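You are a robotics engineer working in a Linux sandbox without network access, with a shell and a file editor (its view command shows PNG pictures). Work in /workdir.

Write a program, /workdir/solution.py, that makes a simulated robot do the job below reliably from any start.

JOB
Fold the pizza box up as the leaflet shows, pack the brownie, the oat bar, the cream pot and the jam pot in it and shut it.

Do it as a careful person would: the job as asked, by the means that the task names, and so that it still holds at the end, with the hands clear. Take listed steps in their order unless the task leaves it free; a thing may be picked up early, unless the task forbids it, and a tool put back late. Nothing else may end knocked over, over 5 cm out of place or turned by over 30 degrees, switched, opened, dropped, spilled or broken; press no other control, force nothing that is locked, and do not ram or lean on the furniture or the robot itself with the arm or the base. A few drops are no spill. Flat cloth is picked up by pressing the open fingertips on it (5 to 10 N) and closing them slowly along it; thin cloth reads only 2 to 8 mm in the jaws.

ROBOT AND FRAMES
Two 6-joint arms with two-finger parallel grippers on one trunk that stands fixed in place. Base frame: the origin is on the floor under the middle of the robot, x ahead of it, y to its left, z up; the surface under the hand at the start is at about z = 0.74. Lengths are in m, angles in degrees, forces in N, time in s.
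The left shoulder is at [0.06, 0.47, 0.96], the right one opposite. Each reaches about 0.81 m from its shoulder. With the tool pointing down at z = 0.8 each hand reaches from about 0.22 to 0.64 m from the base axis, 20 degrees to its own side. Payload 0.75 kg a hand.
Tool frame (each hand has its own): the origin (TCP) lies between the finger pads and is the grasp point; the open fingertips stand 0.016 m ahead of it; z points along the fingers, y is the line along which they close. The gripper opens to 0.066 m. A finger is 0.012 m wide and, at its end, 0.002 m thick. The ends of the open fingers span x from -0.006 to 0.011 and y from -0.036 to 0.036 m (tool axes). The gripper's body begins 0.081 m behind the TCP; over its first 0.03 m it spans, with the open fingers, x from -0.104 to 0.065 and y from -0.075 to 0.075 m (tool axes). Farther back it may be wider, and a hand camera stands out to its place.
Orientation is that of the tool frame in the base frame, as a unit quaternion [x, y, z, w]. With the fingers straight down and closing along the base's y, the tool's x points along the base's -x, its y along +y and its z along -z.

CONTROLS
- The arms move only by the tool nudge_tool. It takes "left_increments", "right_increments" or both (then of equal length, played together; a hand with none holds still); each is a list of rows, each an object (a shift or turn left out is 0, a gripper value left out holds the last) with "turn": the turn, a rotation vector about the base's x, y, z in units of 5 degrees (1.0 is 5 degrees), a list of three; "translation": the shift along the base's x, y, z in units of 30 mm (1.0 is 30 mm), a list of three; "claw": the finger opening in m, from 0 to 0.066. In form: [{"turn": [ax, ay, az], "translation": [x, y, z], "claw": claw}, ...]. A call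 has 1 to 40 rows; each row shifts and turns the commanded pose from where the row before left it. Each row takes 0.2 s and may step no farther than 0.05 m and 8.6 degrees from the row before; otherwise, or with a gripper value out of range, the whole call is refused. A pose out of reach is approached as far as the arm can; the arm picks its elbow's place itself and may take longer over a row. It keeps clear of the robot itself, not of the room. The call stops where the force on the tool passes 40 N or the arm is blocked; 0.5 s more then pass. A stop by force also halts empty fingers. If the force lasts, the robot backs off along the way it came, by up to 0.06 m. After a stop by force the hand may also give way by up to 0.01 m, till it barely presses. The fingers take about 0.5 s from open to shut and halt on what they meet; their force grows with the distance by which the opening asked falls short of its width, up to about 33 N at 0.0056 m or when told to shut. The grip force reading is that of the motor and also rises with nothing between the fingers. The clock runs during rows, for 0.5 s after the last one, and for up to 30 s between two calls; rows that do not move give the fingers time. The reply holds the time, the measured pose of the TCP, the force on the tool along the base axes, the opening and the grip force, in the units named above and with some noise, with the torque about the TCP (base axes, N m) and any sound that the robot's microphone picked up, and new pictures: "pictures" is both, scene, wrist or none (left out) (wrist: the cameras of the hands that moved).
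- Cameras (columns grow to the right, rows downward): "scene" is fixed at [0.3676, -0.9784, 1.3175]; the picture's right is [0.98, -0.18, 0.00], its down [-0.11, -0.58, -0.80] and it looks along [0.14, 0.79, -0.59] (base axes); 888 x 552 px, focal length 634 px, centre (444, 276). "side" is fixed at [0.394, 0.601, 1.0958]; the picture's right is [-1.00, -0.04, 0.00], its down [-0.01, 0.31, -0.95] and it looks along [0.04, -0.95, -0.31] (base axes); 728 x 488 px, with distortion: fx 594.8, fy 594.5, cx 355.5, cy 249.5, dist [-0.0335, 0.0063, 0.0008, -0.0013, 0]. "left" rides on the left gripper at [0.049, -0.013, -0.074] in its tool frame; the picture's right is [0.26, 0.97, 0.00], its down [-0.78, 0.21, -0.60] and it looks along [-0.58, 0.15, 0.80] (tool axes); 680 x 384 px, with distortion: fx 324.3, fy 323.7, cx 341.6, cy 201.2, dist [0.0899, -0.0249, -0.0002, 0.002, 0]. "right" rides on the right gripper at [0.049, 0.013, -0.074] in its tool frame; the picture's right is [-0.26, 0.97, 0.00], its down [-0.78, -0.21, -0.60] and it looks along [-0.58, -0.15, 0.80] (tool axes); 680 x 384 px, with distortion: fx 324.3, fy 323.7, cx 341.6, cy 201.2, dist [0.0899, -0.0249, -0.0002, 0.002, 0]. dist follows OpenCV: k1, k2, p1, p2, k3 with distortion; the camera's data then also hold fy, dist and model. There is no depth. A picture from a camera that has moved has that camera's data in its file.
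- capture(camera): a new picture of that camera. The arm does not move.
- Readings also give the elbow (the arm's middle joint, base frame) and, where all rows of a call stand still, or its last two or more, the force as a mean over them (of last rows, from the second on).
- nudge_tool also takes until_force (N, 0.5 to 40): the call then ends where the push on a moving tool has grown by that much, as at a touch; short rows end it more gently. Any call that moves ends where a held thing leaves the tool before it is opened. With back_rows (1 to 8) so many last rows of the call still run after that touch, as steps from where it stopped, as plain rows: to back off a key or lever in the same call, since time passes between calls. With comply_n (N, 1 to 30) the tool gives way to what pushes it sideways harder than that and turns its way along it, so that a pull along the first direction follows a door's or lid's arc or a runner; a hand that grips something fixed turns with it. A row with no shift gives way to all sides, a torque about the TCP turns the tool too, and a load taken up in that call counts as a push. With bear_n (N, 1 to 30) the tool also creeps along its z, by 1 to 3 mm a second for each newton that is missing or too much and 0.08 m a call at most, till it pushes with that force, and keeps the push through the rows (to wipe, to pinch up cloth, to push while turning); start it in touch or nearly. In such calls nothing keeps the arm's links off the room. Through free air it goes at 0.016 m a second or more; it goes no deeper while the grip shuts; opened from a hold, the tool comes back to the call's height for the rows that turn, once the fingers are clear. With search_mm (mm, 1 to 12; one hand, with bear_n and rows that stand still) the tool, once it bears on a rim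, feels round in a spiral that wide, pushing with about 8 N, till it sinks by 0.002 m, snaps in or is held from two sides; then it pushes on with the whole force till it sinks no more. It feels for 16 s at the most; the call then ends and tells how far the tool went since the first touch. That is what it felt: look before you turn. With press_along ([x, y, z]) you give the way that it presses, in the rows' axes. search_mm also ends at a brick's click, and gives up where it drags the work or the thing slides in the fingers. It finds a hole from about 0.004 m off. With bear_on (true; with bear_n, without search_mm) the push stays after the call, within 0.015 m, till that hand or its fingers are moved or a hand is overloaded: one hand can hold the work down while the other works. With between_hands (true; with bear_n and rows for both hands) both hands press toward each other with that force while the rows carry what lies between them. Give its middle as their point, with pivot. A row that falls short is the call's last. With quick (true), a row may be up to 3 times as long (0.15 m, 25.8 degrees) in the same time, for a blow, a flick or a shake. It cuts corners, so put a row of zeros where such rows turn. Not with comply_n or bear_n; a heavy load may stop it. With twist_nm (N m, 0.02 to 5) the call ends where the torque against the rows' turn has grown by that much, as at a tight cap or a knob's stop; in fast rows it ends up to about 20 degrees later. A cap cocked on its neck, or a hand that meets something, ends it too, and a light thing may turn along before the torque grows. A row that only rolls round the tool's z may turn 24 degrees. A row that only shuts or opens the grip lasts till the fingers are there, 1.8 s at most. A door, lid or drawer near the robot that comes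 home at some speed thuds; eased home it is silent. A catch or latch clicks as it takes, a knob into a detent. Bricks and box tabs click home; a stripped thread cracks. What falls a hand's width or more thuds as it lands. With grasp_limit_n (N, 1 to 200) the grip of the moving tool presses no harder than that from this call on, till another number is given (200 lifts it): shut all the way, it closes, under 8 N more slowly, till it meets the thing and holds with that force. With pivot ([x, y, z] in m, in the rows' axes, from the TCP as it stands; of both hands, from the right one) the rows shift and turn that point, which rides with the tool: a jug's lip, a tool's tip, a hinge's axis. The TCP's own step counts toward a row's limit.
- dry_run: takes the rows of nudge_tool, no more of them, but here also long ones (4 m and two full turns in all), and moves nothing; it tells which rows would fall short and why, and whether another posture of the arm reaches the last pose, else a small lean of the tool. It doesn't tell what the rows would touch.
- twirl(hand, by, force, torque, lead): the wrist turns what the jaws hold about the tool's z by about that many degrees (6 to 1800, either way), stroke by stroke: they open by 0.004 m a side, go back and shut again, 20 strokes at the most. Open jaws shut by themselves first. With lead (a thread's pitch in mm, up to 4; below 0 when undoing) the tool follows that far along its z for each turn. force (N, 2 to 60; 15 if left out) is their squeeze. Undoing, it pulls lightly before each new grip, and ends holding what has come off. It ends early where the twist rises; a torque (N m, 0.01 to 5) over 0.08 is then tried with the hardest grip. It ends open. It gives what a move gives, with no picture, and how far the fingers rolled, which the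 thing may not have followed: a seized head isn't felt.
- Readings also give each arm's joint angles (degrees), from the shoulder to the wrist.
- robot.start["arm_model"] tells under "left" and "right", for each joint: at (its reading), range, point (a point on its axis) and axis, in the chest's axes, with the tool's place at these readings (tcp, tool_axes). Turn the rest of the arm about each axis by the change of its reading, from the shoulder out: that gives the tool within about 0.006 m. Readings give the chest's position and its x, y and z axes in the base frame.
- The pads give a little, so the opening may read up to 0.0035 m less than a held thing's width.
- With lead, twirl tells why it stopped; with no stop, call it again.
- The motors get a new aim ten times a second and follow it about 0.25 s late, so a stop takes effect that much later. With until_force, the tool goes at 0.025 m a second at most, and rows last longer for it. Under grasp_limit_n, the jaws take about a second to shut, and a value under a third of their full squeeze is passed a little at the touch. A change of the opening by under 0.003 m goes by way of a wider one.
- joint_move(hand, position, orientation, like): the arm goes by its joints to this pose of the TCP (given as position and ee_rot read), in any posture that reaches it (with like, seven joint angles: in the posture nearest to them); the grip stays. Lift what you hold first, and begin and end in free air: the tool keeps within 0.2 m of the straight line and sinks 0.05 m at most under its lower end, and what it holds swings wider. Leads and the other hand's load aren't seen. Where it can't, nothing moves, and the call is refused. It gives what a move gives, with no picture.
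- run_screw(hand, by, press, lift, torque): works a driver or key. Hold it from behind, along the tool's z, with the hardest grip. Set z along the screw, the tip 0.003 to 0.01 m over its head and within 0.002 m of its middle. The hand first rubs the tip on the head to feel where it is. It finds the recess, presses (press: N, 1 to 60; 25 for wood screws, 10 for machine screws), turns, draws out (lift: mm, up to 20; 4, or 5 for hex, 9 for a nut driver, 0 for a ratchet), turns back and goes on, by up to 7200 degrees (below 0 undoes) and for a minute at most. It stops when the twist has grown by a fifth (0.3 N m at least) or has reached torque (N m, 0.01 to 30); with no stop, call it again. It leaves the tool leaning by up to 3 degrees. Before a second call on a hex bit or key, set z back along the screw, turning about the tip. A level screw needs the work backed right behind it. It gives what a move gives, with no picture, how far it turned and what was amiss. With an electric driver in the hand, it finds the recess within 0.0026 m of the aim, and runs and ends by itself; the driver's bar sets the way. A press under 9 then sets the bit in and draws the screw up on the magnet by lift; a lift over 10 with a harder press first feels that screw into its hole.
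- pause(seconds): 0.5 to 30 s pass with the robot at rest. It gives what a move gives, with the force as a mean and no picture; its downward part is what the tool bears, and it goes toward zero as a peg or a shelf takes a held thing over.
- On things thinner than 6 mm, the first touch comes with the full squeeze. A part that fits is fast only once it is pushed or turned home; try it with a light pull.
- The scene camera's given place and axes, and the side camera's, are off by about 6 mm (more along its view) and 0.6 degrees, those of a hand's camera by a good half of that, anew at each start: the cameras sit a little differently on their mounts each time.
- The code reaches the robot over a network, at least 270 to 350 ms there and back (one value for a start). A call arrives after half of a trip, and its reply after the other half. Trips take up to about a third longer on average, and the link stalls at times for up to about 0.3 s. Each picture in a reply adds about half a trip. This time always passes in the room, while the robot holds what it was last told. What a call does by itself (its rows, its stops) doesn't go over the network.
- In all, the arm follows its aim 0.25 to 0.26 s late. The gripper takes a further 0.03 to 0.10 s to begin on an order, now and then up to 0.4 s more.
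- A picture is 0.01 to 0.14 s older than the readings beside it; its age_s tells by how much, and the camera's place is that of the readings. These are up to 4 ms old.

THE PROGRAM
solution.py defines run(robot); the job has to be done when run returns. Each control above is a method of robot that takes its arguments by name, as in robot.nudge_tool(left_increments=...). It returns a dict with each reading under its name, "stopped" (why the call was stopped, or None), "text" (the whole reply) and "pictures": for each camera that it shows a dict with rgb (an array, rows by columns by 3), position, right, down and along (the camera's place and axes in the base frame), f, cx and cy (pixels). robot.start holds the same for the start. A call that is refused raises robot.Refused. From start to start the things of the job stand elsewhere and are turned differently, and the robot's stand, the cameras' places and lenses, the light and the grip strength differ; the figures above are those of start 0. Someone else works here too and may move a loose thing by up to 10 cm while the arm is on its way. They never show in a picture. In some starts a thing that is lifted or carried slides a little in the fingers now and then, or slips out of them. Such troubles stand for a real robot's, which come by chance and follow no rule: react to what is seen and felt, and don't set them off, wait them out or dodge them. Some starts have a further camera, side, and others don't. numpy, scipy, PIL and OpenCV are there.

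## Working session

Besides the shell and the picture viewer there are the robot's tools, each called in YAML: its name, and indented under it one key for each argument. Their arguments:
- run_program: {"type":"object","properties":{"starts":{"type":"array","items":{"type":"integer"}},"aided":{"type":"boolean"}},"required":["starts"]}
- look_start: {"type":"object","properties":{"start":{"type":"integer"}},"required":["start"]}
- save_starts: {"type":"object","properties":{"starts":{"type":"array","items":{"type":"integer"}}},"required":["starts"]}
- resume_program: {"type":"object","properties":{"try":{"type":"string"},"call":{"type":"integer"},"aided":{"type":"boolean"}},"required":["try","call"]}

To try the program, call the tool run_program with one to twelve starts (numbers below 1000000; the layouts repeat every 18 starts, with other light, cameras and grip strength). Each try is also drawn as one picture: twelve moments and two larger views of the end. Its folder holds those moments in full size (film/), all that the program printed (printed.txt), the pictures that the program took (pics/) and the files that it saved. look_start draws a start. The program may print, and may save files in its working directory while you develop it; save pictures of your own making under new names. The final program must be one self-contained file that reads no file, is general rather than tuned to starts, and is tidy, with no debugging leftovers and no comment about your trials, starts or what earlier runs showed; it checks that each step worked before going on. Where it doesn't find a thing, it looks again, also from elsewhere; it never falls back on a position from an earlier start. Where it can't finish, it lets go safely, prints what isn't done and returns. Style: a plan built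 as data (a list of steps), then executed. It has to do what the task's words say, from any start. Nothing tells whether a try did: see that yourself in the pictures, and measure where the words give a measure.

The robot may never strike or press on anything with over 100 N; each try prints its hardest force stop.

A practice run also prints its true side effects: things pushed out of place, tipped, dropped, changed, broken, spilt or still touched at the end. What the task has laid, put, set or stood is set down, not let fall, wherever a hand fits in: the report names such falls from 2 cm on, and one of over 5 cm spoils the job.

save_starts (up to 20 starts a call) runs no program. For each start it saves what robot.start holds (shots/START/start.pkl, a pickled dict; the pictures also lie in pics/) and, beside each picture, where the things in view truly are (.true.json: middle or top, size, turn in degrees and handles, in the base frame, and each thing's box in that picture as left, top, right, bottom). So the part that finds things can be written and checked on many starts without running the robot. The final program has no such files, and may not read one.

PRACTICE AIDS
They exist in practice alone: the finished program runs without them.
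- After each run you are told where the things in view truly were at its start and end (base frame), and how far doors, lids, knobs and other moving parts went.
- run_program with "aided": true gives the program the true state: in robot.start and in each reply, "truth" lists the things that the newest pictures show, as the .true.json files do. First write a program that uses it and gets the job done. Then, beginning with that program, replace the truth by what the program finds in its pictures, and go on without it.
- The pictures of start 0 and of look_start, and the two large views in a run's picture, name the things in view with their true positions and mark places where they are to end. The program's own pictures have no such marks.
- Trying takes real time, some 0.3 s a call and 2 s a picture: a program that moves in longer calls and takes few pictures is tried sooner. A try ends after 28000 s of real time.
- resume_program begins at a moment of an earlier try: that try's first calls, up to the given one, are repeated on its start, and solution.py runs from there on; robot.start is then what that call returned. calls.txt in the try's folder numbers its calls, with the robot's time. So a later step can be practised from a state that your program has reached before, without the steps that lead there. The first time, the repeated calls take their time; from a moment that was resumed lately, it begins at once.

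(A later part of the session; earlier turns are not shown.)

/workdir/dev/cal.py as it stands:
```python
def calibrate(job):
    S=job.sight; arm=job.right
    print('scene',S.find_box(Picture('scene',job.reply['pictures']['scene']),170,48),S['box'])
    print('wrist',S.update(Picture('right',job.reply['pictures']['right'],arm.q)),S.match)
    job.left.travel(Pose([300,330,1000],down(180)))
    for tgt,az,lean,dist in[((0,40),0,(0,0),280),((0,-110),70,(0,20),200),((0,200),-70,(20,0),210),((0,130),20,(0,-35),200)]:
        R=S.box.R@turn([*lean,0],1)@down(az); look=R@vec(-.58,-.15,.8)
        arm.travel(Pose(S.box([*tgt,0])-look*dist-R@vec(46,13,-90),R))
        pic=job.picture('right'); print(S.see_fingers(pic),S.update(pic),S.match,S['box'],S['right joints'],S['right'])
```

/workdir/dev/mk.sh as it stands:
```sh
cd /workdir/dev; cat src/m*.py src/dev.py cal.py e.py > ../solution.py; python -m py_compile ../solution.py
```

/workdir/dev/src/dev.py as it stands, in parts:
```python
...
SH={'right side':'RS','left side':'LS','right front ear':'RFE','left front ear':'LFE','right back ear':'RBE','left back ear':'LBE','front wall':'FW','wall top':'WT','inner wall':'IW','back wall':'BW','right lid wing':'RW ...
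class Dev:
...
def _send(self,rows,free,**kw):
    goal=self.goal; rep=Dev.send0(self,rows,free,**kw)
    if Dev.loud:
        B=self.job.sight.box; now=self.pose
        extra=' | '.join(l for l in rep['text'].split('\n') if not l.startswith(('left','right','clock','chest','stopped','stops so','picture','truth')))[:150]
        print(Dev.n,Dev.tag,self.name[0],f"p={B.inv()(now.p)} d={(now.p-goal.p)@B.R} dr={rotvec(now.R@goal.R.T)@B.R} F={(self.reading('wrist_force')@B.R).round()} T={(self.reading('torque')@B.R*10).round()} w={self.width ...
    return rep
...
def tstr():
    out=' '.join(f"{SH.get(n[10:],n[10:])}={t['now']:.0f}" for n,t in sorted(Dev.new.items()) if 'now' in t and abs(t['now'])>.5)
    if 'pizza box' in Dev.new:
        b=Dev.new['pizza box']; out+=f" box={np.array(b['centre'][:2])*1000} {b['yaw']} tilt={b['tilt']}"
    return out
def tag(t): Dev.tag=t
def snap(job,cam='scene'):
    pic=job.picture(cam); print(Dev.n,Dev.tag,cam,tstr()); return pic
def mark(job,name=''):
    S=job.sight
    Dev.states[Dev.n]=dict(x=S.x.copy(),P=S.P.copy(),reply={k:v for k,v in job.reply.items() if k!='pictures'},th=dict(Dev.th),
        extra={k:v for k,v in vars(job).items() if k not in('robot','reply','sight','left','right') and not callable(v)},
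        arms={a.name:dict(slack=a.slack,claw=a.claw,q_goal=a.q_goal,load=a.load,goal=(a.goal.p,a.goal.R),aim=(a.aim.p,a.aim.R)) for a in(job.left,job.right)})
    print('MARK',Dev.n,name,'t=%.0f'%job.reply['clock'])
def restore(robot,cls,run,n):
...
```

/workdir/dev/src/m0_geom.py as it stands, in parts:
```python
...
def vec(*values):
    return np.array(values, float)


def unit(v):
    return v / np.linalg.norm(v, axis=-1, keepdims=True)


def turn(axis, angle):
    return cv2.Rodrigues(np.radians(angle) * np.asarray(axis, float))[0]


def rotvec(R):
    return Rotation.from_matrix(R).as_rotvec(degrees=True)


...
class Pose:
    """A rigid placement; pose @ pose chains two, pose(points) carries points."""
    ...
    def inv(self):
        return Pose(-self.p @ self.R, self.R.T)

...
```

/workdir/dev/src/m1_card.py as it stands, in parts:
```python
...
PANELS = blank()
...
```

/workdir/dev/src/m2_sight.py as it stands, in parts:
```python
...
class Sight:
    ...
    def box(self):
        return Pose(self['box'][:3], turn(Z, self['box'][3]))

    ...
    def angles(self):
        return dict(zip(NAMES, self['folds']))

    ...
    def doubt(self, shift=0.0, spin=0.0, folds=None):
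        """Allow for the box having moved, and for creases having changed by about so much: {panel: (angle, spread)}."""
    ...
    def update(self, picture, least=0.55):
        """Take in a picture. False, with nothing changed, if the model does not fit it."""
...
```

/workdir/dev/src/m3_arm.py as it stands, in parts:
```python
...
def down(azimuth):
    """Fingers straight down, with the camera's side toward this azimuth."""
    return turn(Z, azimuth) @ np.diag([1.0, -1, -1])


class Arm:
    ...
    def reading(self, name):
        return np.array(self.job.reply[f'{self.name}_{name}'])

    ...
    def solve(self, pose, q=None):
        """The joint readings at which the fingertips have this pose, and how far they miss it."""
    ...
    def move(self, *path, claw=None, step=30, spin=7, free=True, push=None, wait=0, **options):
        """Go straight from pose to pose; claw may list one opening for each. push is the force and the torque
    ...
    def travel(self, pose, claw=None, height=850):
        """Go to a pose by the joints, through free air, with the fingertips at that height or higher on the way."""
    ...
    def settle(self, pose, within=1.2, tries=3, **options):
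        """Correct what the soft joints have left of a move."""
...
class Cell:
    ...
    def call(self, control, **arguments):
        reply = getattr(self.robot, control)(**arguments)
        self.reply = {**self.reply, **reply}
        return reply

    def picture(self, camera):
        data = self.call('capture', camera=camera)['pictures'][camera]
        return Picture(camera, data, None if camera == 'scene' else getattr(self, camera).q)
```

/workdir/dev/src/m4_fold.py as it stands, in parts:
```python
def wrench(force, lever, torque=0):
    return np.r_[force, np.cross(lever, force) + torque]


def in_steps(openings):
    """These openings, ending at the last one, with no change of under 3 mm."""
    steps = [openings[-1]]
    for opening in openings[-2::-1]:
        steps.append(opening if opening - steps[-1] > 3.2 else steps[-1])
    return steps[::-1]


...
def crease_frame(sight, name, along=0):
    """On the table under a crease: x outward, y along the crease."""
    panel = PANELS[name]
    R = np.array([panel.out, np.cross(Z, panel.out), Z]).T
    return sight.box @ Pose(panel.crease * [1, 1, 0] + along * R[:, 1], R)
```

resume_program:
  try: "019_start0"
  call: 66
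  aided: true

```text
start 0: the program ran to its end; ended at 176 s after 24 calls; force stops 4, the hardest at 44 N; side effects: none; picture: runs/022_start0/film.png
truly, at the start (base frame, m): pizza box middle [0.462, -0.25, 0.741], turned 169.0 degrees; brownie middle [0.557, 0.09, 0.757], turned -98.0 degrees; pizza box inside top [0.462, -0.252, 0.743], turned 169.0 degrees; oat bar middle [0.535, 0.0, 0.755], turned -15.0 degrees; cream pot middle [0.449, 0.113, 0.755], turned -102.0 degrees; jam pot middle [0.431, 0.025, 0.755], turned -102.0 degrees; pizza box right side middle [0.356, -0.23, 0.741], turned to 0.0 degrees (shut 90.0, open 0.0); pizza box right front ear middle [0.378, -0.116, 0.741], turned to -0.0 degrees (shut 90.0, open 0.0); pizza box front wall middle [0.484, -0.139, 0.741], turned to -0.0 degrees (shut 90.0, open 0.0); pizza box wall top middle [0.488, -0.114, 0.741], turned to 0.0 degrees (shut 90.0, open 0.0); pizza box right back ear middle [0.335, -0.34, 0.741], turned to 0.0 degrees (shut 90.0, open 0.0); pizza box back wall middle [0.441, -0.361, 0.741], turned to -0.0 degrees (shut 90.0, open 0.0); pizza box inner wall middle [0.493, -0.09, 0.741], turned to 0.0 degrees (shut 90.0, open 0.0); snack tray middle [0.494, 0.057, 0.742], turned -102.0 degrees; pizza box left side middle [0.569, -0.27, 0.741], turned to 0.0 degrees (shut 90.0, open 0.0); pizza box left front ear middle [0.59, -0.157, 0.741], turned to -0.0 degrees (shut 90.0, open 0.0)
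truly, at the end (base frame, m): pizza box middle [0.479, -0.248, 0.742], turned 168.0 degrees; brownie middle [0.557, 0.09, 0.757], turned -98.0 degrees; pizza box inside top [0.479, -0.25, 0.743], turned 168.0 degrees; oat bar middle [0.535, 0.0, 0.755], turned -15.0 degrees; cream pot middle [0.449, 0.113, 0.755], turned -102.0 degrees; jam pot middle [0.431, 0.025, 0.755], turned -102.0 degrees; pizza box right side middle [0.388, -0.229, 0.762], turned to 71.3 degrees (shut 90.0, open 0.0); pizza box right back ear middle [0.364, -0.339, 0.762], turned to -1.2 degrees (shut 90.0, open 0.0); pizza box right front ear middle [0.411, -0.116, 0.762], turned to -1.2 degrees (shut 90.0, open 0.0); pizza box back wall middle [0.456, -0.359, 0.742], turned to -0.1 degrees (shut 90.0, open 0.0); pizza box front wall middle [0.502, -0.137, 0.742], turned to 0.1 degrees (shut 90.0, open 0.0); pizza box wall top middle [0.507, -0.113, 0.742], turned to -0.0 degrees (shut 90.0, open 0.0); pizza box inner wall middle [0.512, -0.089, 0.742], turned to -0.0 degrees (shut 90.0, open 0.0); pizza box left side middle [0.585, -0.27, 0.742], turned to 0.8 degrees (shut 90.0, open 0.0); pizza box right lid wing middle [0.336, -0.447, 0.742], turned to 0.3 degrees (shut 90.0, open 0.0); pizza box left back ear middle [0.561, -0.38, 0.742], turned to 0.5 degrees (shut 90.0, open 0.0)
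truly, parts that move: pizza box right side turns from 90 (shut) to 0 (open) degrees: 0 at the start, 0 to 136.5 on the way, 71.3 at the end; pizza box right front ear turns from 90 (shut) to 0 (open) degrees: -0 at the start, -1.2 to 0.3 on the way, -1.2 at the end; pizza box front wall turns from 90 (shut) to 0 (open) degrees: -0 at the start, -0 to 0.4 on the way, 0.1 at the end; pizza box wall top turns from 90 (shut) to 0 (open) degrees: 0 at the start, 0 to 0 on the way, -0 at the end; pizza box right back ear turns from 90 (shut) to 0 (open) degrees: 0 at the start, -1.2 to 0.6 on the way, -1.2 at the end; pizza box back wall turns from 90 (shut) to 0 (open) degrees: -0 at the start, -0.1 to 0.3 on the way, -0.1 at the end; pizza box inner wall turns from 90 (shut) to 0 (open) degrees: 0 at the start, 0 to 0 on the way, -0 at the end; pizza box left side turns from 90 (shut) to 0 (open) degrees: 0 at the start, 0 to 1.3 on the way, 0.8 at the end
. -4.  0.] T=[-2.  3.  0.] w=2.2 g=33.6   LS=1 RBE=1 RS=40 box=[ 490. -258.] 168.0 tilt=0
72 to90 r p=[81.   0.1 29. ] d=[-5.5  0.1  6.5] dr=[-0.1  0.8 -0.4] F=[ 3.  6. 16.] T=[ 2.  4. -0.] w=1.9 g=33.3   LS=1 RBE=1 RS=86 box=[ 489. -258.] 168.0 tilt=0
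73 to90 r p=[96.1 -1.  24. ] d=[-1.3 -1.   5. ] dr=[-0.4 -0.1 -0.4] F=[ 0. -0. 12.] T=[ 0.  2. -2.] w=1.9 g=33.1   
74 to90 r p=[95.9 -1.1 24.1] d=[-1.5 -1.1  5. ] dr=[-0.5  0.2 -0.3] F=[ 0. -0.  2.] T=[ 0.  0. -1.] w=24.1 g=0.1   LS=1 RBE=1 RS=43 box=[ 488. -259.] 168.0 tilt=0
75 to90 r p=[101.6   2.8  13.5] d=[ 1.3  2.8 -3. ] dr=[ 0.6 -0.7 -0.1] F=[-1. -1.  2.] T=[-1. -2.  1.] w=24.1 g=0.2   
76 to90 r p=[99.3  3.5 16.1] d=[-1.   3.5 -0.5] dr=[ 0.6  0.5 -0.1] F=[-2.  0.  8.] T=[-2.  2.  0.] w=2.6 g=32.8   
77 to120 r p=[73.6  0.7 23. ] d=[-3.4  0.7  3.1] dr=[-0.1  0.6 -0.7] F=[3. 3. 9.] T=[2. 3. 1.] w=1.9 g=32.7   LS=1 RBE=1 RS=118 box=[ 485. -254.] 168.0 tilt=0
78 to120 r p=[87.2  0.8 25.1] d=[-1.   0.8  2.7] dr=[-0.  -0.3 -0.7] F=[-5. -3.  7.] T=[ 4. -0. -1.] w=1.9 g=33.0   
79 to120 r p=[88.   0.5 25. ] d=[-0.2  0.5  2.6] dr=[-0.2 -0.5 -0.7] F=[-1.  0.  0.] T=[1. 0. 0.] w=24.1 g=0.1   LS=1 RBE=1 RS=64 box=[ 487. -255.] 167.0 tilt=0
80 to120 r p=[98.2  4.5 14.1] d=[ 3.5  4.5 -6.5] dr=[ 0.9 -1.3 -1. ] F=[-2. -5. -4.] T=[ 1.  0. -1.] w=23.7 g=0.0   
81 to120 r p=[97.5  2.9 16.1] d=[ 2.7  2.9 -4.5] dr=[ 0.4 -0.7 -0.5] F=[-4. -4.  0.] T=[-0.  0. -1.] w=1.9 g=33.2   
82 to138 r p=[74.3  0.7 13.6] d=[ 1.9  0.7 -2.6] dr=[ 0.6 -0.5 -0.3] F=[9. 6. 4.] T=[-1.  4.  1.] w=1.9 g=32.8   LS=1 RBE=-1 RFE=-1 RS=136 box=[ 483. -250.] 168.0 tilt=0
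83 to138 r p=[84.4  1.5 17.6] d=[ 2.2  1.5 -4.4] dr=[ 0.8 -1.3 -0.6] F=[-7. -5. -1.] T=[-2. -0. -1.] w=1.9 g=33.3   
84 to138 r p=[84.7  1.7 17.3] d=[ 2.5  1.7 -4.7] dr=[ 0.7 -1.1 -0.6] F=[-3. -3.  1.] T=[ 2. -1.  0.] w=24.1 g=0.0   LS=1 RBE=-1 RFE=-1 RS=76 box=[ 489. -253.] 167.0 tilt=0
85 to138 r p=[94.8  3.9 15. ] d=[ 3.8  3.9 -6.9] dr=[ 1.  -1.7 -0.6] F=[-4. -6. -4.] T=[ 2. -0. -0.] w=23.7 g=0.1   
86 to138 r p=[94.4  3.2 17.1] d=[ 3.4  3.2 -4.9] dr=[ 0.8 -0.8 -0.4] F=[-4. -4.  0.] T=[ 1. -1. -1.] w=1.9 g=33.1   
87 to138 r p=[94.1  3.1 17.1] d=[ 3.1  3.1 -4.9] dr=[ 0.8 -0.8 -0.6] F=[-2. -2.  1.] T=[ 2. -1. -0.] w=23.7 g=0.2   
88 to138 r p=[107.4   1.8  72.2] d=[ 2.2  1.8 -8.1] dr=[ 0.9 -0.9 -0.3] F=[-2. -3. -3.] T=[-1.  1.  1.] w=23.7 g=0.0   
  see True True [ 478.9 -248.   740.6  168.6] {'RS': 70.6} | LS=1 RBE=-1 RFE=-1 RS=71 box=[ 479. -248.] 168.0 tilt=0
MARK 90  t=174
```

```bash
cd /workdir/dev; sed -i 's/^    if Dev.loud:$/    if Dev.loud or rep["stopped"]:/' src/dev.py; cat > e.py <<'EOF'
def look(job,folds={}):
    S=job.sight; S.doubt(8,1.5,folds); pic=job.picture('right'); ok=S.update(pic); t=tstr()
    pic=job.picture('scene'); ok2=S.update(pic)
    print('  see',ok,ok2,S['box'],{SH.get(k,k):round(float(S.angles[k]),1) for k in folds},'|',tstr())
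def main(robot):
    job=restore(robot,Cell,'022',90); S=job.sight; arm=job.right; name='right side'; side=1
    job.call('pause',seconds=20); snap(job)
    def held(a,r,lift=2):
        R=turn(-Y,a-90); return F@Pose(vec(0,0,1.5+lift)+R[:,2]*r,R@down(90*side))
    def outer(a,r,lean,w):
        R=turn(-Y,lean); return F@Pose(vec(0,0,1.5)+turn(-Y,a-90)@vec(1.5,0,r)-R[:,0]*w/2,R@down(90*side))
    def grab(r):
        a=S.angles[name]; Dev.loud=False
        arm.move(held(a,55),claw=24); arm.move(held(a,r),step=10); arm.settle(held(a,r)); arm.move(arm.goal,claw=0,wait=3,free=False); Dev.loud=True; return a
    def away(a):
        Dev.loud=False; arm.move(arm.goal+-arm.goal.R[:,2]*60); Dev.loud=True; look(job,{name:(a,12)}); job.call('pause',seconds=15); snap(job)
    F=crease_frame(S,name,0); tag('hold'); a=grab(22)
    arm.move(*[held(x,22) for x in np.linspace(a,137,9)[1:]],free=False,pictures='wrist'); job.call('pause',seconds=20); snap(job,'right')
    arm.move(*[held(x,22) for x in np.linspace(137,85,6)[1:]],free=False); arm.move(arm.goal,claw=30,wait=3,free=False,pictures='wrist'); away(80)
    F=crease_frame(S,name,0); tag('flat'); a=grab(30)
    arm.move(*[held(x,30) for x in np.linspace(a,140,9)[1:]],free=False,pictures='both')
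    ws=[6,10,14,18,22,26]; arm.move(*[outer(140,30,45,w) for w in ws],claw=ws,free=False,wait=2,pictures='both')
    arm.move(outer(150,30,30,30),outer(160,30,18,34),claw=[30,34],free=False,wait=2,spin=4,pictures='both')
    arm.move(outer(178,30,3,38),claw=38,free=False,wait=2,spin=4,pictures='both')
    arm.move(arm.goal,push=np.r_[0,0,-15,0,0,0],free=False,wait=4,pictures='both')
    arm.move(*[outer(x,32,l,38) for x,l in((160,10),(140,15),(120,10),(100,5),(80,0))],push=np.zeros(6),free=False,pictures='both'); away(90); mark(job)
EOF
sh mk.sh
```

```text
(no output)
```

resume_program:
  try: "022_start0"
  call: 90
  aided: true

```text
start 0: the program ran to its end; ended at 293 s after 30 calls; force stops 1, the hardest at 40 N; side effects: none; picture: runs/023_start0/film.png
truly, at the start (base frame, m): pizza box middle [0.462, -0.25, 0.741], turned 169.0 degrees; brownie middle [0.557, 0.09, 0.757], turned -98.0 degrees; pizza box inside top [0.462, -0.252, 0.743], turned 169.0 degrees; oat bar middle [0.535, 0.0, 0.755], turned -15.0 degrees; cream pot middle [0.449, 0.113, 0.755], turned -102.0 degrees; jam pot middle [0.431, 0.025, 0.755], turned -102.0 degrees; pizza box right side middle [0.356, -0.23, 0.741], turned to 0.0 degrees (shut 90.0, open 0.0); pizza box right front ear middle [0.378, -0.116, 0.741], turned to -0.0 degrees (shut 90.0, open 0.0); pizza box front wall middle [0.484, -0.139, 0.741], turned to -0.0 degrees (shut 90.0, open 0.0); pizza box wall top middle [0.488, -0.114, 0.741], turned to 0.0 degrees (shut 90.0, open 0.0); pizza box right back ear middle [0.335, -0.34, 0.741], turned to 0.0 degrees (shut 90.0, open 0.0); pizza box back wall middle [0.441, -0.361, 0.741], turned to -0.0 degrees (shut 90.0, open 0.0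); pizza box inner wall middle [0.493, -0.09, 0.741], turned to 0.0 degrees (shut 90.0, open 0.0); snack tray middle [0.494, 0.057, 0.742], turned -102.0 degrees; pizza box left side middle [0.569, -0.27, 0.741], turned to 0.0 degrees (shut 90.0, open 0.0); pizza box left front ear middle [0.59, -0.157, 0.741], turned to -0.0 degrees (shut 90.0, open 0.0)
truly, at the end (base frame, m): pizza box middle [0.509, -0.254, 0.742], turned 166.0 degrees; brownie middle [0.557, 0.09, 0.757], turned -98.0 degrees; pizza box inside top [0.509, -0.256, 0.743], turned 166.0 degrees; oat bar middle [0.535, 0.0, 0.755], turned -15.0 degrees; cream pot middle [0.449, 0.113, 0.755], turned -102.0 degrees; jam pot middle [0.431, 0.025, 0.755], turned -102.0 degrees; pizza box right side middle [0.421, -0.233, 0.763], turned to 78.2 degrees (shut 90.0, open 0.0); pizza box right front ear middle [0.448, -0.12, 0.762], turned to -0.8 degrees (shut 90.0, open 0.0); pizza box right back ear middle [0.394, -0.342, 0.762], turned to -0.8 degrees (shut 90.0, open 0.0); pizza box front wall middle [0.536, -0.144, 0.742], turned to 0.1 degrees (shut 90.0, open 0.0); pizza box back wall middle [0.483, -0.364, 0.742], turned to -0.0 degrees (shut 90.0, open 0.0); pizza box wall top middle [0.542, -0.12, 0.742], turned to -0.0 degrees (shut 90.0, open 0.0); pizza box inner wall middle [0.547, -0.096, 0.742], turned to -0.0 degrees (shut 90.0, open 0.0); pizza box left side middle [0.615, -0.279, 0.742], turned to 0.8 degrees (shut 90.0, open 0.0); pizza box right lid wing middle [0.361, -0.449, 0.742], turned to 0.3 degrees (shut 90.0, open 0.0); pizza box left front ear middle [0.641, -0.167, 0.742], turned to 0.3 degrees (shut 90.0, open 0.0)
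truly, parts that move: pizza box right side turns from 90 (shut) to 0 (open) degrees: 0 at the start, 0 to 138 on the way, 78.2 at the end; pizza box right front ear turns from 90 (shut) to 0 (open) degrees: -0 at the start, -2.8 to 0.2 on the way, -0.8 at the end; pizza box front wall turns from 90 (shut) to 0 (open) degrees: -0 at the start, -0 to 0.5 on the way, 0.1 at the end; pizza box wall top turns from 90 (shut) to 0 (open) degrees: 0 at the start, 0 to 0 on the way, -0 at the end; pizza box right back ear turns from 90 (shut) to 0 (open) degrees: 0 at the start, -3 to 0.6 on the way, -0.8 at the end; pizza box back wall turns from 90 (shut) to 0 (open) degrees: -0 at the start, -0.1 to 0.1 on the way, -0 at the end; pizza box inner wall turns from 90 (shut) to 0 (open) degrees: 0 at the start, 0 to 0 on the way, -0 at the end; pizza box left side turns from 90 (shut) to 0 (open) degrees: 0 at the start, 0 to 0.9 on the way, 0.8 at the end
92  scene LS=1 RBE=-1 RFE=-1 RS=71 box=[ 479. -248.] 168.0 tilt=0
96 hold r p=[70.  -1.6 18.4] d=[-0.4 -1.6 -0.1] dr=[-0.2  0.4 -0.5] F=[8. 6. 5.] T=[1. 3. 1.] w=1.9 g=32.5   LS=1 RBE=-1 RFE=-1 RS=136 box=[ 479. -247.] 168.0 tilt=0
98 hold right LS=1 RBE=-3 RFE=-3 RS=136 box=[ 479. -247.] 168.0 tilt=0
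99 hold r p=[89.7 -0.6 24.4] d=[ 1.2 -0.6 -1. ] dr=[ 0.1 -0.3  0.1] F=[-5. -5. -0.] T=[ 4. -1. -0.] w=1.9 g=32.8   
100 hold r p=[90.4 -1.3 24.5] d=[ 2.  -1.3 -0.9] dr=[-0.  -0.2  0.1] F=[ 1.  1. -1.] T=[-1.  1.  1.] w=30.0 g=0.0   LS=1 RBE=-1 RFE=-1 RS=81 box=[ 478. -247.] 168.0 tilt=0
  see True True [ 477.7 -246.5  740.6  168.6] {'RS': 80.1} | LS=1 RBE=-1 RFE=-1 RS=81 box=[ 478. -247.] 168.0 tilt=0
105 hold scene LS=1 RBE=-1 RFE=-1 RS=81 box=[ 478. -247.] 168.0 tilt=0
110 flat r p=[64.  -0.8 23.6] d=[ 0.5 -0.8  0.8] dr=[-0.1  0.1 -0.7] F=[9. 5. 6.] T=[0. 4. 0.] w=1.9 g=32.7   LS=1 RBE=-3 RFE=-3 RS=138 box=[ 476. -247.] 168.0 tilt=0
111 flat r p=[58.1 -1.9 14.6] d=[ 2.8 -1.9  1.9] dr=[-0.  -0.4 -0.3] F=[10.  5.  7.] T=[-0.  1. -1.] w=25.5 g=0.0   LS=1 RBE=-1 RFE=-1 RS=115 box=[ 495. -251.] 167.0 tilt=0
112 flat r p=[47.5 -2.8  9.4] d=[ 4.8 -2.8  1.5] dr=[-0.4 -1.1 -0.2] F=[-4. -5.  3.] T=[ 1. -2. -0.] w=33.3 g=0.1   LS=1 RBE=-1 RFE=-1 RS=88 box=[ 511. -253.] 166.0 tilt=0
113 flat r p=[41.5 -2.2  4.4] d=[ 3.9 -2.2  1.3] dr=[-0.4 -0.5  0.3] F=[-3. -5.  3.] T=[ 2. -1. -0.] w=37.7 g=0.0   LS=1 RBE=-1 RFE=-1 RS=81 box=[ 519. -256.] 165.0 tilt=0
114 flat r p=[41.  -2.1  4.2] d=[ 3.4 -2.1  1.1] dr=[-0.3 -0.   0.4] F=[-5. -7. 13.] T=[ 2.  2. -0.] w=38.5 g=0.1   LS=1 RBE=-1 RFE=-1 RS=81 box=[ 520. -256.] 165.0 tilt=0
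115 flat r p=[76.9  1.2 27.5] d=[ 2.4  1.2 -5.2] dr=[ 0.4 -1.3  0.1] F=[-6. -6. -3.] T=[ 1. -1. -0.] w=38.5 g=0.0   LS=1 RBE=-1 RFE=-1 RS=79 box=[ 510. -254.] 166.0 tilt=0
  see True True [ 508.7 -253.5  740.6  166.9] {'RS': 77.6} | LS=1 RBE=-1 RFE=-1 RS=78 box=[ 509. -254.] 166.0 tilt=0
120 flat scene LS=1 RBE=-1 RFE=-1 RS=78 box=[ 509. -254.] 166.0 tilt=0
MARK 120  t=293
```

```bash
cd /workdir/dev; python3 - <<'EOF'
s=open('e.py').read()
s=s[:s.index("    F=crease_frame(S,name,0); tag('hold')")].replace("    job.call('pause',seconds=20); snap(job)\n","").replace("; job.call('pause',seconds=15); snap(job)","")
s+='''    F=crease_frame(S,name,0); tag('hold'); a=grab(22); Dev.loud=False
    for n in (1,2):
        arm.move(*[held(x,22) for x in np.linspace(a,137,9)[1:]],free=False)
        for i in range(n): job.call('pause',seconds=30)
        arm.move(*[held(x,22) for x in np.linspace(137,90,6)[1:]],free=False); arm.move(arm.goal,claw=30,wait=3,free=False); snap(job,'right')
        if n==1: arm.move(arm.goal,claw=0,wait=3,free=False); a=90
    away(85)
    F=crease_frame(S,name,0); tag('pivot'); a=grab(33)
    def piv(a,lean,r=33,lift=0):
        return F@Pose(vec(0,0,1.5+lift)+turn(-Y,a-90)[:,2]*r,turn(-Y,lean)@down(90*side))
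    for angs in([100,110,120],[130,140],[148,155],[160,165]):
        arm.move(*[piv(x,min(35,x-90)) for x in angs],free=False,push=np.r_[0,0,-14,0,0,0],step=4,pictures='wrist')
    arm.move(*[piv(x,min(35,x-90)) for x in(150,135,120,105,95)],free=False,push=np.zeros(6)); arm.move(arm.goal,claw=30,wait=3,free=False,pictures='wrist'); away(90); mark(job)
'''
open('e.py','w').write(s)
EOF
sh mk.sh
```

```text
(no output)
```

resume_program:
  try: "022_start0"
  call: 90
  aided: true

```text
start 0: the program ran to its end; ended at 318 s after 33 calls; force stops 0; side effects: none; picture: runs/024_start0/film.png
truly, at the start (base frame, m): pizza box middle [0.462, -0.25, 0.741], turned 169.0 degrees; brownie middle [0.557, 0.09, 0.757], turned -98.0 degrees; pizza box inside top [0.462, -0.252, 0.743], turned 169.0 degrees; oat bar middle [0.535, 0.0, 0.755], turned -15.0 degrees; cream pot middle [0.449, 0.113, 0.755], turned -102.0 degrees; jam pot middle [0.431, 0.025, 0.755], turned -102.0 degrees; pizza box right side middle [0.356, -0.23, 0.741], turned to 0.0 degrees (shut 90.0, open 0.0); pizza box right front ear middle [0.378, -0.116, 0.741], turned to -0.0 degrees (shut 90.0, open 0.0); pizza box front wall middle [0.484, -0.139, 0.741], turned to -0.0 degrees (shut 90.0, open 0.0); pizza box wall top middle [0.488, -0.114, 0.741], turned to 0.0 degrees (shut 90.0, open 0.0); pizza box right back ear middle [0.335, -0.34, 0.741], turned to 0.0 degrees (shut 90.0, open 0.0); pizza box back wall middle [0.441, -0.361, 0.741], turned to -0.0 degrees (shut 90.0, open 0.0); pizza box inner wall middle [0.493, -0.09, 0.741], turned to 0.0 degrees (shut 90.0, open 0.0); snack tray middle [0.494, 0.057, 0.742], turned -102.0 degrees; pizza box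 left side middle [0.569, -0.27, 0.741], turned to 0.0 degrees (shut 90.0, open 0.0); pizza box left front ear middle [0.59, -0.157, 0.741], turned to -0.0 degrees (shut 90.0, open 0.0)
truly, at the end (base frame, m): pizza box middle [0.478, -0.245, 0.741], turned 168.0 degrees; brownie middle [0.557, 0.09, 0.757], turned -98.0 degrees; pizza box inside top [0.477, -0.247, 0.743], turned 168.0 degrees; oat bar middle [0.535, 0.0, 0.755], turned -15.0 degrees; cream pot middle [0.449, 0.113, 0.755], turned -102.0 degrees; jam pot middle [0.431, 0.025, 0.755], turned -102.0 degrees; pizza box right side middle [0.391, -0.228, 0.763], turned to 84.6 degrees (shut 90.0, open 0.0); pizza box right front ear middle [0.411, -0.114, 0.763], turned to -5.8 degrees (shut 90.0, open 0.0); pizza box right back ear middle [0.366, -0.337, 0.763], turned to -6.1 degrees (shut 90.0, open 0.0); pizza box front wall middle [0.5, -0.134, 0.742], turned to 0.4 degrees (shut 90.0, open 0.0); pizza box back wall middle [0.455, -0.356, 0.742], turned to 0.0 degrees (shut 90.0, open 0.0); pizza box wall top middle [0.505, -0.11, 0.742], turned to -0.0 degrees (shut 90.0, open 0.0); pizza box inner wall middle [0.51, -0.086, 0.742], turned to -0.0 degrees (shut 90.0, open 0.0); pizza box left side middle [0.583, -0.267, 0.742], turned to 0.7 degrees (shut 90.0, open 0.0); pizza box left front ear middle [0.607, -0.154, 0.742], turned to 0.4 degrees (shut 90.0, open 0.0); pizza box left back ear middle [0.561, -0.377, 0.742], turned to 0.4 degrees (shut 90.0, open 0.0)
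truly, parts that move: pizza box right side turns from 90 (shut) to 0 (open) degrees: 0 at the start, 0 to 145 on the way, 84.6 at the end; pizza box right front ear turns from 90 (shut) to 0 (open) degrees: -0 at the start, -17 to -0 on the way, -5.8 at the end; pizza box front wall turns from 90 (shut) to 0 (open) degrees: -0 at the start, -0 to 0.5 on the way, 0.4 at the end; pizza box wall top turns from 90 (shut) to 0 (open) degrees: 0 at the start, 0 to 0 on the way, -0 at the end; pizza box right back ear turns from 90 (shut) to 0 (open) degrees: 0 at the start, -17.2 to 0 on the way, -6.1 at the end; pizza box back wall turns from 90 (shut) to 0 (open) degrees: -0 at the start, -0.1 to 0.1 on the way, 0 at the end; pizza box inner wall turns from 90 (shut) to 0 (open) degrees: 0 at the start, 0 to 0 on the way, -0 at the end; pizza box left side turns from 90 (shut) to 0 (open) degrees: 0 at the start, 0 to 0.8 on the way, 0.7 at the end
98 hold right LS=1 RBE=-1 RFE=-1 RS=81 box=[ 478. -247.] 168.0 tilt=0
105 hold right LS=1 RBE=-1 RFE=-1 RS=81 box=[ 478. -247.] 168.0 tilt=0
  see True True [ 478.1 -246.4  740.6  168.4] {'RS': 80.5} | LS=1 RBE=-1 RFE=-1 RS=81 box=[ 478. -247.] 168.0 tilt=0
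115 pivot r p=[70.2  1.2 30.7] d=[0.2 1.2 0.6] dr=[ 0.1  0.4 -0.2] F=[ 4.  4. 18.] T=[ 1. -2.  2.] w=1.9 g=33.3   LS=1 RBE=-1 RFE=-1 RS=122 box=[ 476. -247.] 168.0 tilt=0
116 pivot r p=[62.9  0.9 24.6] d=[1.7 0.9 1.9] dr=[ 0.1 -0.5 -0.3] F=[ 9.  7. 21.] T=[-1. -3. -0.] w=3.3 g=32.7   LS=1 RBE=-2 RFE=-2 RS=137 box=[ 476. -247.] 168.0 tilt=0
117 pivot r p=[60.5  0.9 22.3] d=[3.9 0.9 6.9] dr=[-0.  -0.9 -0.2] F=[13. 11. 28.] T=[-0. -4. -0.] w=4.1 g=32.9   LS=1 RBE=-9 RFE=-8 RS=142 box=[ 476. -246.] 168.0 tilt=0
118 pivot r p=[58.9  0.8 20.6] d=[ 4.3  0.8 10.6] dr=[-0.  -0.9 -0.2] F=[12. 11. 32.] T=[ 2. -9.  1.] w=4.4 g=32.4   LS=1 RBE=-17 RFE=-17 RS=145 box=[ 476. -246.] 168.0 tilt=0
119 pivot r p=[84.5  0.5 35.8] d=[0.8 0.5 1.4] dr=[ 0.  -0.4  0.1] F=[-4. -4.  3.] T=[ 3. -2.  0.] w=1.9 g=32.8   
120 pivot r p=[84.2  0.2 35.7] d=[0.5 0.2 1.3] dr=[-0.2 -0.3  0.1] F=[-2. -2.  0.] T=[ 1. -1.  0.] w=30.0 g=0.0   LS=1 RBE=-6 RFE=-6 RS=85 box=[ 478. -245.] 168.0 tilt=0
  see True True [ 476.9 -245.4  740.6  168.8] {'RS': 84.1} | LS=1 RBE=-6 RFE=-6 RS=85 box=[ 478. -245.] 168.0 tilt=0
MARK 123  t=317
```

```bash
cd /workdir/dev; cat > x.py <<'EOF'
def look(job,folds={},shift=8):
    S=job.sight; S.doubt(shift,2,folds); pic=job.picture('right'); ok=S.update(pic); t=tstr()
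    pic=job.picture('scene'); ok2=S.update(pic)
    print('  see',int(ok),int(ok2),S['box'],{SH.get(k,k):round(float(S.angles[k]),1) for k in folds},'|',tstr())
def edge(L,a):
    c,s=np.cos(np.radians(a)),np.sin(np.radians(a)); return vec(L*c+1.5*s,1.5+L*s-1.5*c)
def truth(name): return Dev.th['pizza box '+name]['now']
class Sec:
    def __init__(s,job,name,side,along=0):
        s.job,s.arm,s.F,s.side=job,job.right,crease_frame(job.sight,name,along),side
    def pose(s,pin,lean,w):
        R=turn(-Y,lean); return s.F@Pose(vec(pin[0],0,pin[1])+R[:,0]*w/2,R@down(90*s.side))
    def held(s,a,r,lift=2):
        R=turn(-Y,a-90); return s.F@Pose(vec(0,0,1.5+lift)+R[:,2]*r,R@down(90*s.side))
    def push(s,p,at,n,inw=0,m=0): return wrench(s.F.R@vec(-inw,0,-n),s.F([at[0],0,at[1]])-p.p,-m*s.F.R[:,1])
    def st(s,t=''):
        arm=s.arm; now=s.F.inv()@arm.pose; y=now.R[:,1]*np.sign(now.R[0,1]); a,b=now.p-y*arm.width/2,now.p+y*arm.width/2
        print(Dev.n,Dev.tag,t,f"in({a[0]:.1f},{a[2]:.1f}) out({b[0]:.1f},{b[2]:.1f}) F={(arm.reading('wrist_force')@s.F.R)[[0,2]].round()} w={arm.width:.1f} g={arm.reading('finger_force'):.0f}",tstr())
    def reach(s,P0,w0):
        arm=s.arm
        if np.linalg.norm(arm.goal.p-P0.p)>110 or np.linalg.norm(rotvec(arm.goal.R@P0.R.T))>60: arm.travel(P0+70*Z,claw=w0)
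        else: arm.move(P0+70*Z,claw=w0)
        arm.move(P0+13*Z,step=15); arm.settle(P0+6*Z,tries=2)
def bite(job,name,start,roll,L=43.3,inside=17,side=1,N=22,P=5,G=20,along=0,close=False,pics='wrist'):
    S=job.sight; arm=job.right; c=Sec(job,name,side,along); pin=(-inside,4); Dev.loud=False; tag(f'{SH[name]}{start:.0f}')
    e=edge(L,start); w=e[0]+inside-0.087*e[1]; l0=np.degrees((min(2.5,1+e[1]*.15)-3)/w)
    depth=(e-[-inside,3])@[-np.sin(np.radians(l0)),np.cos(np.radians(l0))]
    def chord(lean,ins):
        A=np.arange(0,130,.5); C=np.array([edge(L,a)-[-ins,3] for a in A]); n=np.linalg.norm(C,axis=1); sl=np.arcsin(np.minimum(1,depth/n))
        LEAN=np.degrees(np.arctan2(C[:,1],C[:,0])-sl); return np.interp(lean,LEAN,n*np.cos(sl)-.087*depth),np.interp(lean,LEAN,A)
    w0=min(66,w+7); P0=c.pose(pin,l0,w0); c.reach(P0,w0)
    bear=dict(free=False,bear_n=N,press_along=[0,0,-1])
    arm.move(P0+.5*Z,step=4,free=False); arm.move(P0,wait=2,push=c.push(P0,pin,N),free=False)
    shut=chord(l0,1)[0]-8
    P1=c.pose(pin,l0,w-3); arm.move(P1,claw=shut,wait=4,push=c.push(P1,pin,N,P),grasp_limit_n=G,**bear); c.st(f'touch {w:.1f}')
    if close:
        ws=np.linspace(arm.width,2,int((arm.width-2)/3.3)+1)[1:]
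        for part in np.array_split(ws,2):
            arm.move(*[c.pose(pin,0,x) for x in part],claw=[max(0,x-6) for x in part],wait=2,push=c.push(c.pose(pin,0,part[-1]),pin,N-6,3),pictures=pics,free=False,grasp_limit_n=200); c.st(f'close {part[-1]:.0f}')
        arm.move(arm.goal,claw=20,wait=2,push=np.zeros(6),free=False); th=[85]
    else:
        ins=max(1,inside-(w-2.5-arm.width)); leans=np.linspace(l0,roll,int(roll/4)+2)[1:]; ws,th=np.array([chord(l,ins) for l in leans]).T; ws-=2.5
        for part in np.array_split(np.arange(len(leans)),1 if roll<20 else 2):
            path=[c.pose(pin,leans[i],ws[i]) for i in part]; arm.move(*path,push=c.push(path[-1],pin,N,P,200),pictures=pics,**bear); c.st(f'want {th[part[-1]]:.0f} {ws[part[-1]]:.1f}')
        l=max(0,roll-28); w=arm.width; w2=min(66,w+12)
        arm.move(c.pose(pin,l+3,w),push=c.push(arm.goal,pin,10),free=False,spin=5,grasp_limit_n=3)
        arm.move(c.pose(pin,l,w2-6)+3*Z,claw=w2,wait=2,push=np.zeros(6),free=False,grasp_limit_n=200)
    arm.move(arm.goal+-arm.goal.R[:,2]*45,Pose(P0.p+70*Z,P0.R),claw=[arm.claw,66])
    look(job,{name:(th[-1]*.62-8,14)}); mark(job)
    return truth(name)
def overfold(job,name,side,to=137,r=20,L=43.3,along=0,hold=8):
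    S=job.sight; arm=job.right; c=Sec(job,name,side,along); a=S.angles[name]; tag(f'{SH[name]}over'); Dev.loud=False
    a1=max(a,75); e=edge(L,a); w=min(66,2*(abs(e[0]-(r+12)*np.cos(np.radians(a1)))+12))
    arm.move(c.held(a1,L+25),claw=w); arm.move(c.held(a1,r),step=10); arm.settle(c.held(a1,r)); arm.move(arm.goal,claw=0,wait=3,free=False,pictures='wrist'); c.st('clamp')
    arm.move(*[c.held(x,r) for x in np.linspace(a1,to,9)[1:]],free=False,pictures='both'); c.st('over'); job.call('pause',seconds=hold)
    arm.move(*[c.held(x,r) for x in np.linspace(to,88,6)[1:]],free=False); arm.move(arm.goal,claw=30,wait=3,free=False); arm.move(arm.goal+60*Z,claw=[66])
    look(job,{name:(.62*to-5,10)}); mark(job)
EOF
cat > e.py <<'EOF'
def main(robot):
    job=restore(robot,Cell,'024',123); a=0
    for i in range(7):
        if a<5: a=bite(job,'left side',a,16,side=-1)
        elif a<35: a=bite(job,'left side',a,42,side=-1,inside=17 if a<15 else 10)
        else: a=bite(job,'left side',a,0,side=-1,inside=4,close=True); break
    if a>40: overfold(job,'left side',-1)
EOF
cat mk.sh; sed -i 's/cal.py e.py/cal.py x.py e.py/' mk.sh; sh mk.sh
```

```text
cd /workdir/dev; cat src/m*.py src/dev.py cal.py e.py > ../solution.py; python -m py_compile ../solution.py
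```

resume_program:
  try: "024_start0"
  call: 123
  aided: true

```text
start 0: the program ran to its end; ended at 426 s after 63 calls; force stops 0; side effects: none; picture: runs/025_start0/film.png
truly, at the start (base frame, m): pizza box middle [0.462, -0.25, 0.741], turned 169.0 degrees; brownie middle [0.557, 0.09, 0.757], turned -98.0 degrees; pizza box inside top [0.462, -0.252, 0.743], turned 169.0 degrees; oat bar middle [0.535, 0.0, 0.755], turned -15.0 degrees; cream pot middle [0.449, 0.113, 0.755], turned -102.0 degrees; jam pot middle [0.431, 0.025, 0.755], turned -102.0 degrees; pizza box right side middle [0.356, -0.23, 0.741], turned to 0.0 degrees (shut 90.0, open 0.0); pizza box right front ear middle [0.378, -0.116, 0.741], turned to -0.0 degrees (shut 90.0, open 0.0); pizza box front wall middle [0.484, -0.139, 0.741], turned to -0.0 degrees (shut 90.0, open 0.0); pizza box wall top middle [0.488, -0.114, 0.741], turned to 0.0 degrees (shut 90.0, open 0.0); pizza box right back ear middle [0.335, -0.34, 0.741], turned to 0.0 degrees (shut 90.0, open 0.0); pizza box back wall middle [0.441, -0.361, 0.741], turned to -0.0 degrees (shut 90.0, open 0.0); pizza box inner wall middle [0.493, -0.09, 0.741], turned to 0.0 degrees (shut 90.0, open 0.0); snack tray middle [0.494, 0.057, 0.742], turned -102.0 degrees; pizza box left side middle [0.569, -0.27, 0.741], turned to 0.0 degrees (shut 90.0, open 0.0); pizza box left front ear middle [0.59, -0.157, 0.741], turned to -0.0 degrees (shut 90.0, open 0.0)
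truly, at the end (base frame, m): pizza box middle [0.425, -0.246, 0.742], turned 171.0 degrees; brownie middle [0.557, 0.09, 0.757], turned -98.0 degrees; pizza box inside top [0.425, -0.248, 0.743], turned 171.0 degrees; oat bar middle [0.535, 0.0, 0.755], turned -15.0 degrees; cream pot middle [0.449, 0.113, 0.755], turned -102.0 degrees; jam pot middle [0.431, 0.025, 0.755], turned -102.0 degrees; pizza box left side middle [0.514, -0.261, 0.763], turned to 80.0 degrees (shut 90.0, open 0.0); pizza box left front ear middle [0.534, -0.147, 0.763], turned to -1.4 degrees (shut 90.0, open 0.0); pizza box left back ear middle [0.496, -0.372, 0.762], turned to -1.4 degrees (shut 90.0, open 0.0); pizza box front wall middle [0.444, -0.134, 0.742], turned to 0.5 degrees (shut 90.0, open 0.0); pizza box back wall middle [0.407, -0.358, 0.742], turned to -0.0 degrees (shut 90.0, open 0.0); pizza box wall top middle [0.448, -0.11, 0.742], turned to -0.1 degrees (shut 90.0, open 0.0); pizza box right side middle [0.338, -0.231, 0.763], turned to 83.7 degrees (shut 90.0, open 0.0); pizza box inner wall middle [0.452, -0.086, 0.742], turned to -0.0 degrees (shut 90.0, open 0.0); pizza box right front ear middle [0.354, -0.117, 0.763], turned to -5.8 degrees (shut 90.0, open 0.0); pizza box right back ear middle [0.317, -0.342, 0.763], turned to -6.1 degrees (shut 90.0, open 0.0)
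truly, parts that move: pizza box right side turns from 90 (shut) to 0 (open) degrees: 0 at the start, 0 to 145 on the way, 83.7 at the end; pizza box right front ear turns from 90 (shut) to 0 (open) degrees: -0 at the start, -17 to -0 on the way, -5.8 at the end; pizza box front wall turns from 90 (shut) to 0 (open) degrees: -0 at the start, -0 to 0.8 on the way, 0.5 at the end; pizza box wall top turns from 90 (shut) to 0 (open) degrees: 0 at the start, -0.1 to 0 on the way, -0.1 at the end; pizza box right back ear turns from 90 (shut) to 0 (open) degrees: 0 at the start, -17.2 to 0 on the way, -6.1 at the end; pizza box back wall turns from 90 (shut) to 0 (open) degrees: -0 at the start, -0.2 to 0.6 on the way, -0 at the end; pizza box inner wall turns from 90 (shut) to 0 (open) degrees: 0 at the start, 0 to 0 on the way, -0 at the end; pizza box left side turns from 90 (shut) to 0 (open) degrees: 0 at the start, 0 to 135.3 on the way, 80 at the end
129 LS0 touch 60.3 in(-18.1,3.2) out(35.2,1.0) F=[12. 17.] w=53.3 g=19 
130 LS0 want 23 52.3 in(-19.0,3.5) out(30.9,17.4) F=[ 9. 27.] w=51.8 g=18 FW=1 LBE=1 LS=25 RBE=-6 RFE=-6 RS=84 box=[ 469. -245.] 168.0 tilt=0
  see 1 1 [ 467.1 -244.9  740.6  169.2] {'LS': 8.5} | LBE=1 LS=8 RBE=-6 RFE=-6 RS=84 box=[ 467. -245.] 169.0 tilt=0
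MARK 135  t=336
141 LS8 touch 59.6 in(-11.4,3.1) out(28.9,2.1) F=[12. 17.] w=40.3 g=11 
142 LS8 want 32 40.4 in(-16.0,3.7) out(20.5,18.9) F=[ 7. 26.] w=39.6 g=12 LS=36 RBE=-6 RFE=-6 RS=84 box=[ 450. -244.] 169.0 tilt=0
143 LS8 want 52 39.8 in(-16.3,5.0) out(12.6,31.6) F=[ 7. 27.] w=39.2 g=18 LS=56 RBE=-6 RFE=-6 RS=84 box=[ 450. -244.] 169.0 tilt=0
  see 1 1 [ 448.1 -244.5  740.5  169.8] {'LS': 24.8} | FW=1 LS=25 RFE=-6 RS=84 box=[ 448. -244.] 169.0 tilt=0
MARK 148  t=356
154 LS25 touch 48.3 in(-6.8,3.8) out(26.9,3.4) F=[10. 16.] w=33.7 g=16 
155 LS25 want 49 36.1 in(-8.9,3.8) out(22.1,16.8) F=[ 9. 26.] w=33.7 g=12 FW=1 LS=55 RBE=-6 RFE=-6 RS=84 box=[ 439. -244.] 169.0 tilt=0
156 LS25 want 68 35.5 in(-9.2,5.0) out(15.3,27.0) F=[ 5. 27.] w=32.9 g=11 FW=1 LS=75 RBE=-6 RFE=-6 RS=84 box=[ 439. -244.] 169.0 tilt=0
  see 1 1 [ 436.5 -244.3  740.5  170.3] {'LS': 37.0} | FW=1 LS=37 RFE=-6 RS=84 box=[ 437. -244.] 170.0 tilt=0
MARK 161  t=375
167 LS37 touch 37.1 in(-5.9,3.2) out(20.6,2.6) F=[ 1. 23.] w=26.6 g=3 
168 LS37 close 13 in(-3.9,3.0) out(4.2,3.0) F=[ 9. 16.] w=8.1 g=3 FW=1 LS=77 RBE=-6 RFE=-6 RS=84 box=[ 434. -244.] 170.0 tilt=0
169 LS37 close 2 in(-4.3,3.4) out(-2.4,3.4) F=[12. 14.] w=1.9 g=33 FW=1 LS=90 RBE=-6 RFE=-6 RS=84 box=[ 433. -244.] 170.0 tilt=0
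  see 1 1 [ 421.9 -243.7  740.5  170.4] {'LS': 46.3} | LS=47 RFE=-6 RS=84 box=[ 422. -243.] 170.0 tilt=0
MARK 173  t=394
179 LSover clamp in(7.4,30.7) out(9.2,30.2) F=[ 2. -1.] w=1.9 g=34 LS=74 RBE=-6 RFE=-6 RS=84 box=[ 422. -242.] 170.0 tilt=0
180 LSover over in(-11.9,27.2) out(-10.6,28.6) F=[1. 3.] w=1.9 g=34 LS=134 RBE=-6 RFE=-6 RS=84 box=[ 431. -247.] 170.0 tilt=1
  see 1 1 [ 424.8 -246.8  740.5  170.9] {'LS': 79.4} | LBE=-1 LFE=-1 LS=80 RBE=-6 RFE=-6 RS=84 box=[ 425. -246.] 171.0 tilt=0
MARK 186  t=425
```

```bash
cd /workdir/dev; cat >> x.py <<'EOF'
def ear(job,name,to=137,N=12,hold=6):
    S=job.sight; arm=job.right; tag(SH[name]); Dev.loud=False
    sx=1 if 'right' in name else -1; sy=-1 if 'front' in name else 1
    H=vec(86.5*sx,88*sy,0); ex,ey=-sx*X,-sy*Y; wall=S.angles[PANELS[name].parent]
    d=lambda e: np.sin(np.radians(e))*ex-np.cos(np.radians(e))*ey
    n=lambda e: d(e-90)
    pin=H+36*d(to+3)+4*Z; top=H-40*np.cos(np.radians(wall))*ex
    def grip(e):
        C=top+(H-top)*max(0,(e-70)/(to-70))+(30+6*max(0,e)/to)*d(e)+1.5*n(e)+4*Z
        for _ in range(3): C2=C+n(e)*(12*abs(np.cross(unit(C2-pin if _ else C-pin),n(e))[2]))*min(1,(to-e)/30)
        a=unit(C2-pin); w=np.linalg.norm(C2-pin)
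        return a,max(3,w-3.5*min(1,w/20))
    def pose(a,w,s,lean=4):
        R=turn(np.cross(a,Z),lean); az=np.degrees(np.arctan2(a[1],a[0]))+90*s
        return S.box@Pose(pin+R@a*w/2,R@down(az))
    es=np.linspace(0,to,15); grips=[grip(e) for e in es]; a0=unit(turn(Z,14*sx*-sy)@grips[0][0]); 
    s=min((1,-1),key=lambda s:max(abs(arm.solve(pose(*g,s))[0][5])+100*arm.solve(pose(*g,s))[1] for g in(grips[0],grips[7],grips[-1])))
    print(SH[name],'side',s,[(round(np.degrees(np.arctan2(a[1],a[0]))),round(w)) for a,w in [(a0,66)]+grips[::2]],arm.solve(pose(*grips[0],s))[0],arm.solve(pose(*grips[-1],s))[0])
    P0=pose(a0,66,s); arm.travel(P0+65*Z,claw=66); arm.move(P0+13*Z,step=15); arm.settle(P0+6*Z,tries=2)
    push=lambda p,f: wrench(vec(0,0,-f),S.box(pin)-p.p)
    arm.move(P0+.5*Z,step=4,free=False); arm.move(P0,wait=2,push=push(P0,N),free=False)
    claws=np.array(in_steps([min(66,w) for a,w in grips])); Dev.loud=True
    for part in np.array_split(np.arange(15),3):
        path=[pose(grips[i][0],claws[i],s) for i in part]; arm.move(*path,claw=claws[part],push=push(path[-1],N),free=False,pictures='wrist',wait=1,spin=5)
    Dev.loud=False; job.call('pause',seconds=hold)
    back=list(range(13,5,-1)); path=[pose(grips[i][0],claws[i],s) for i in back]
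    arm.move(*path,claw=claws[back],push=push(path[-1],N),free=False,wait=1)
    arm.move(arm.goal+3*Z,push=np.zeros(6),free=False); arm.move(arm.goal+70*Z,step=15); arm.move(arm.goal+10*Z,claw=66)
    look(job,{name:(78,12),PANELS[name].parent:(wall,3)}); mark(job)
EOF
cat > e.py <<'EOF'
def main(robot):
    job=restore(robot,Cell,'025',186)
    for n in('right front ear','left front ear','left back ear','right back ear'): ear(job,n)
EOF
sh mk.sh
```

```text
(no output)
```

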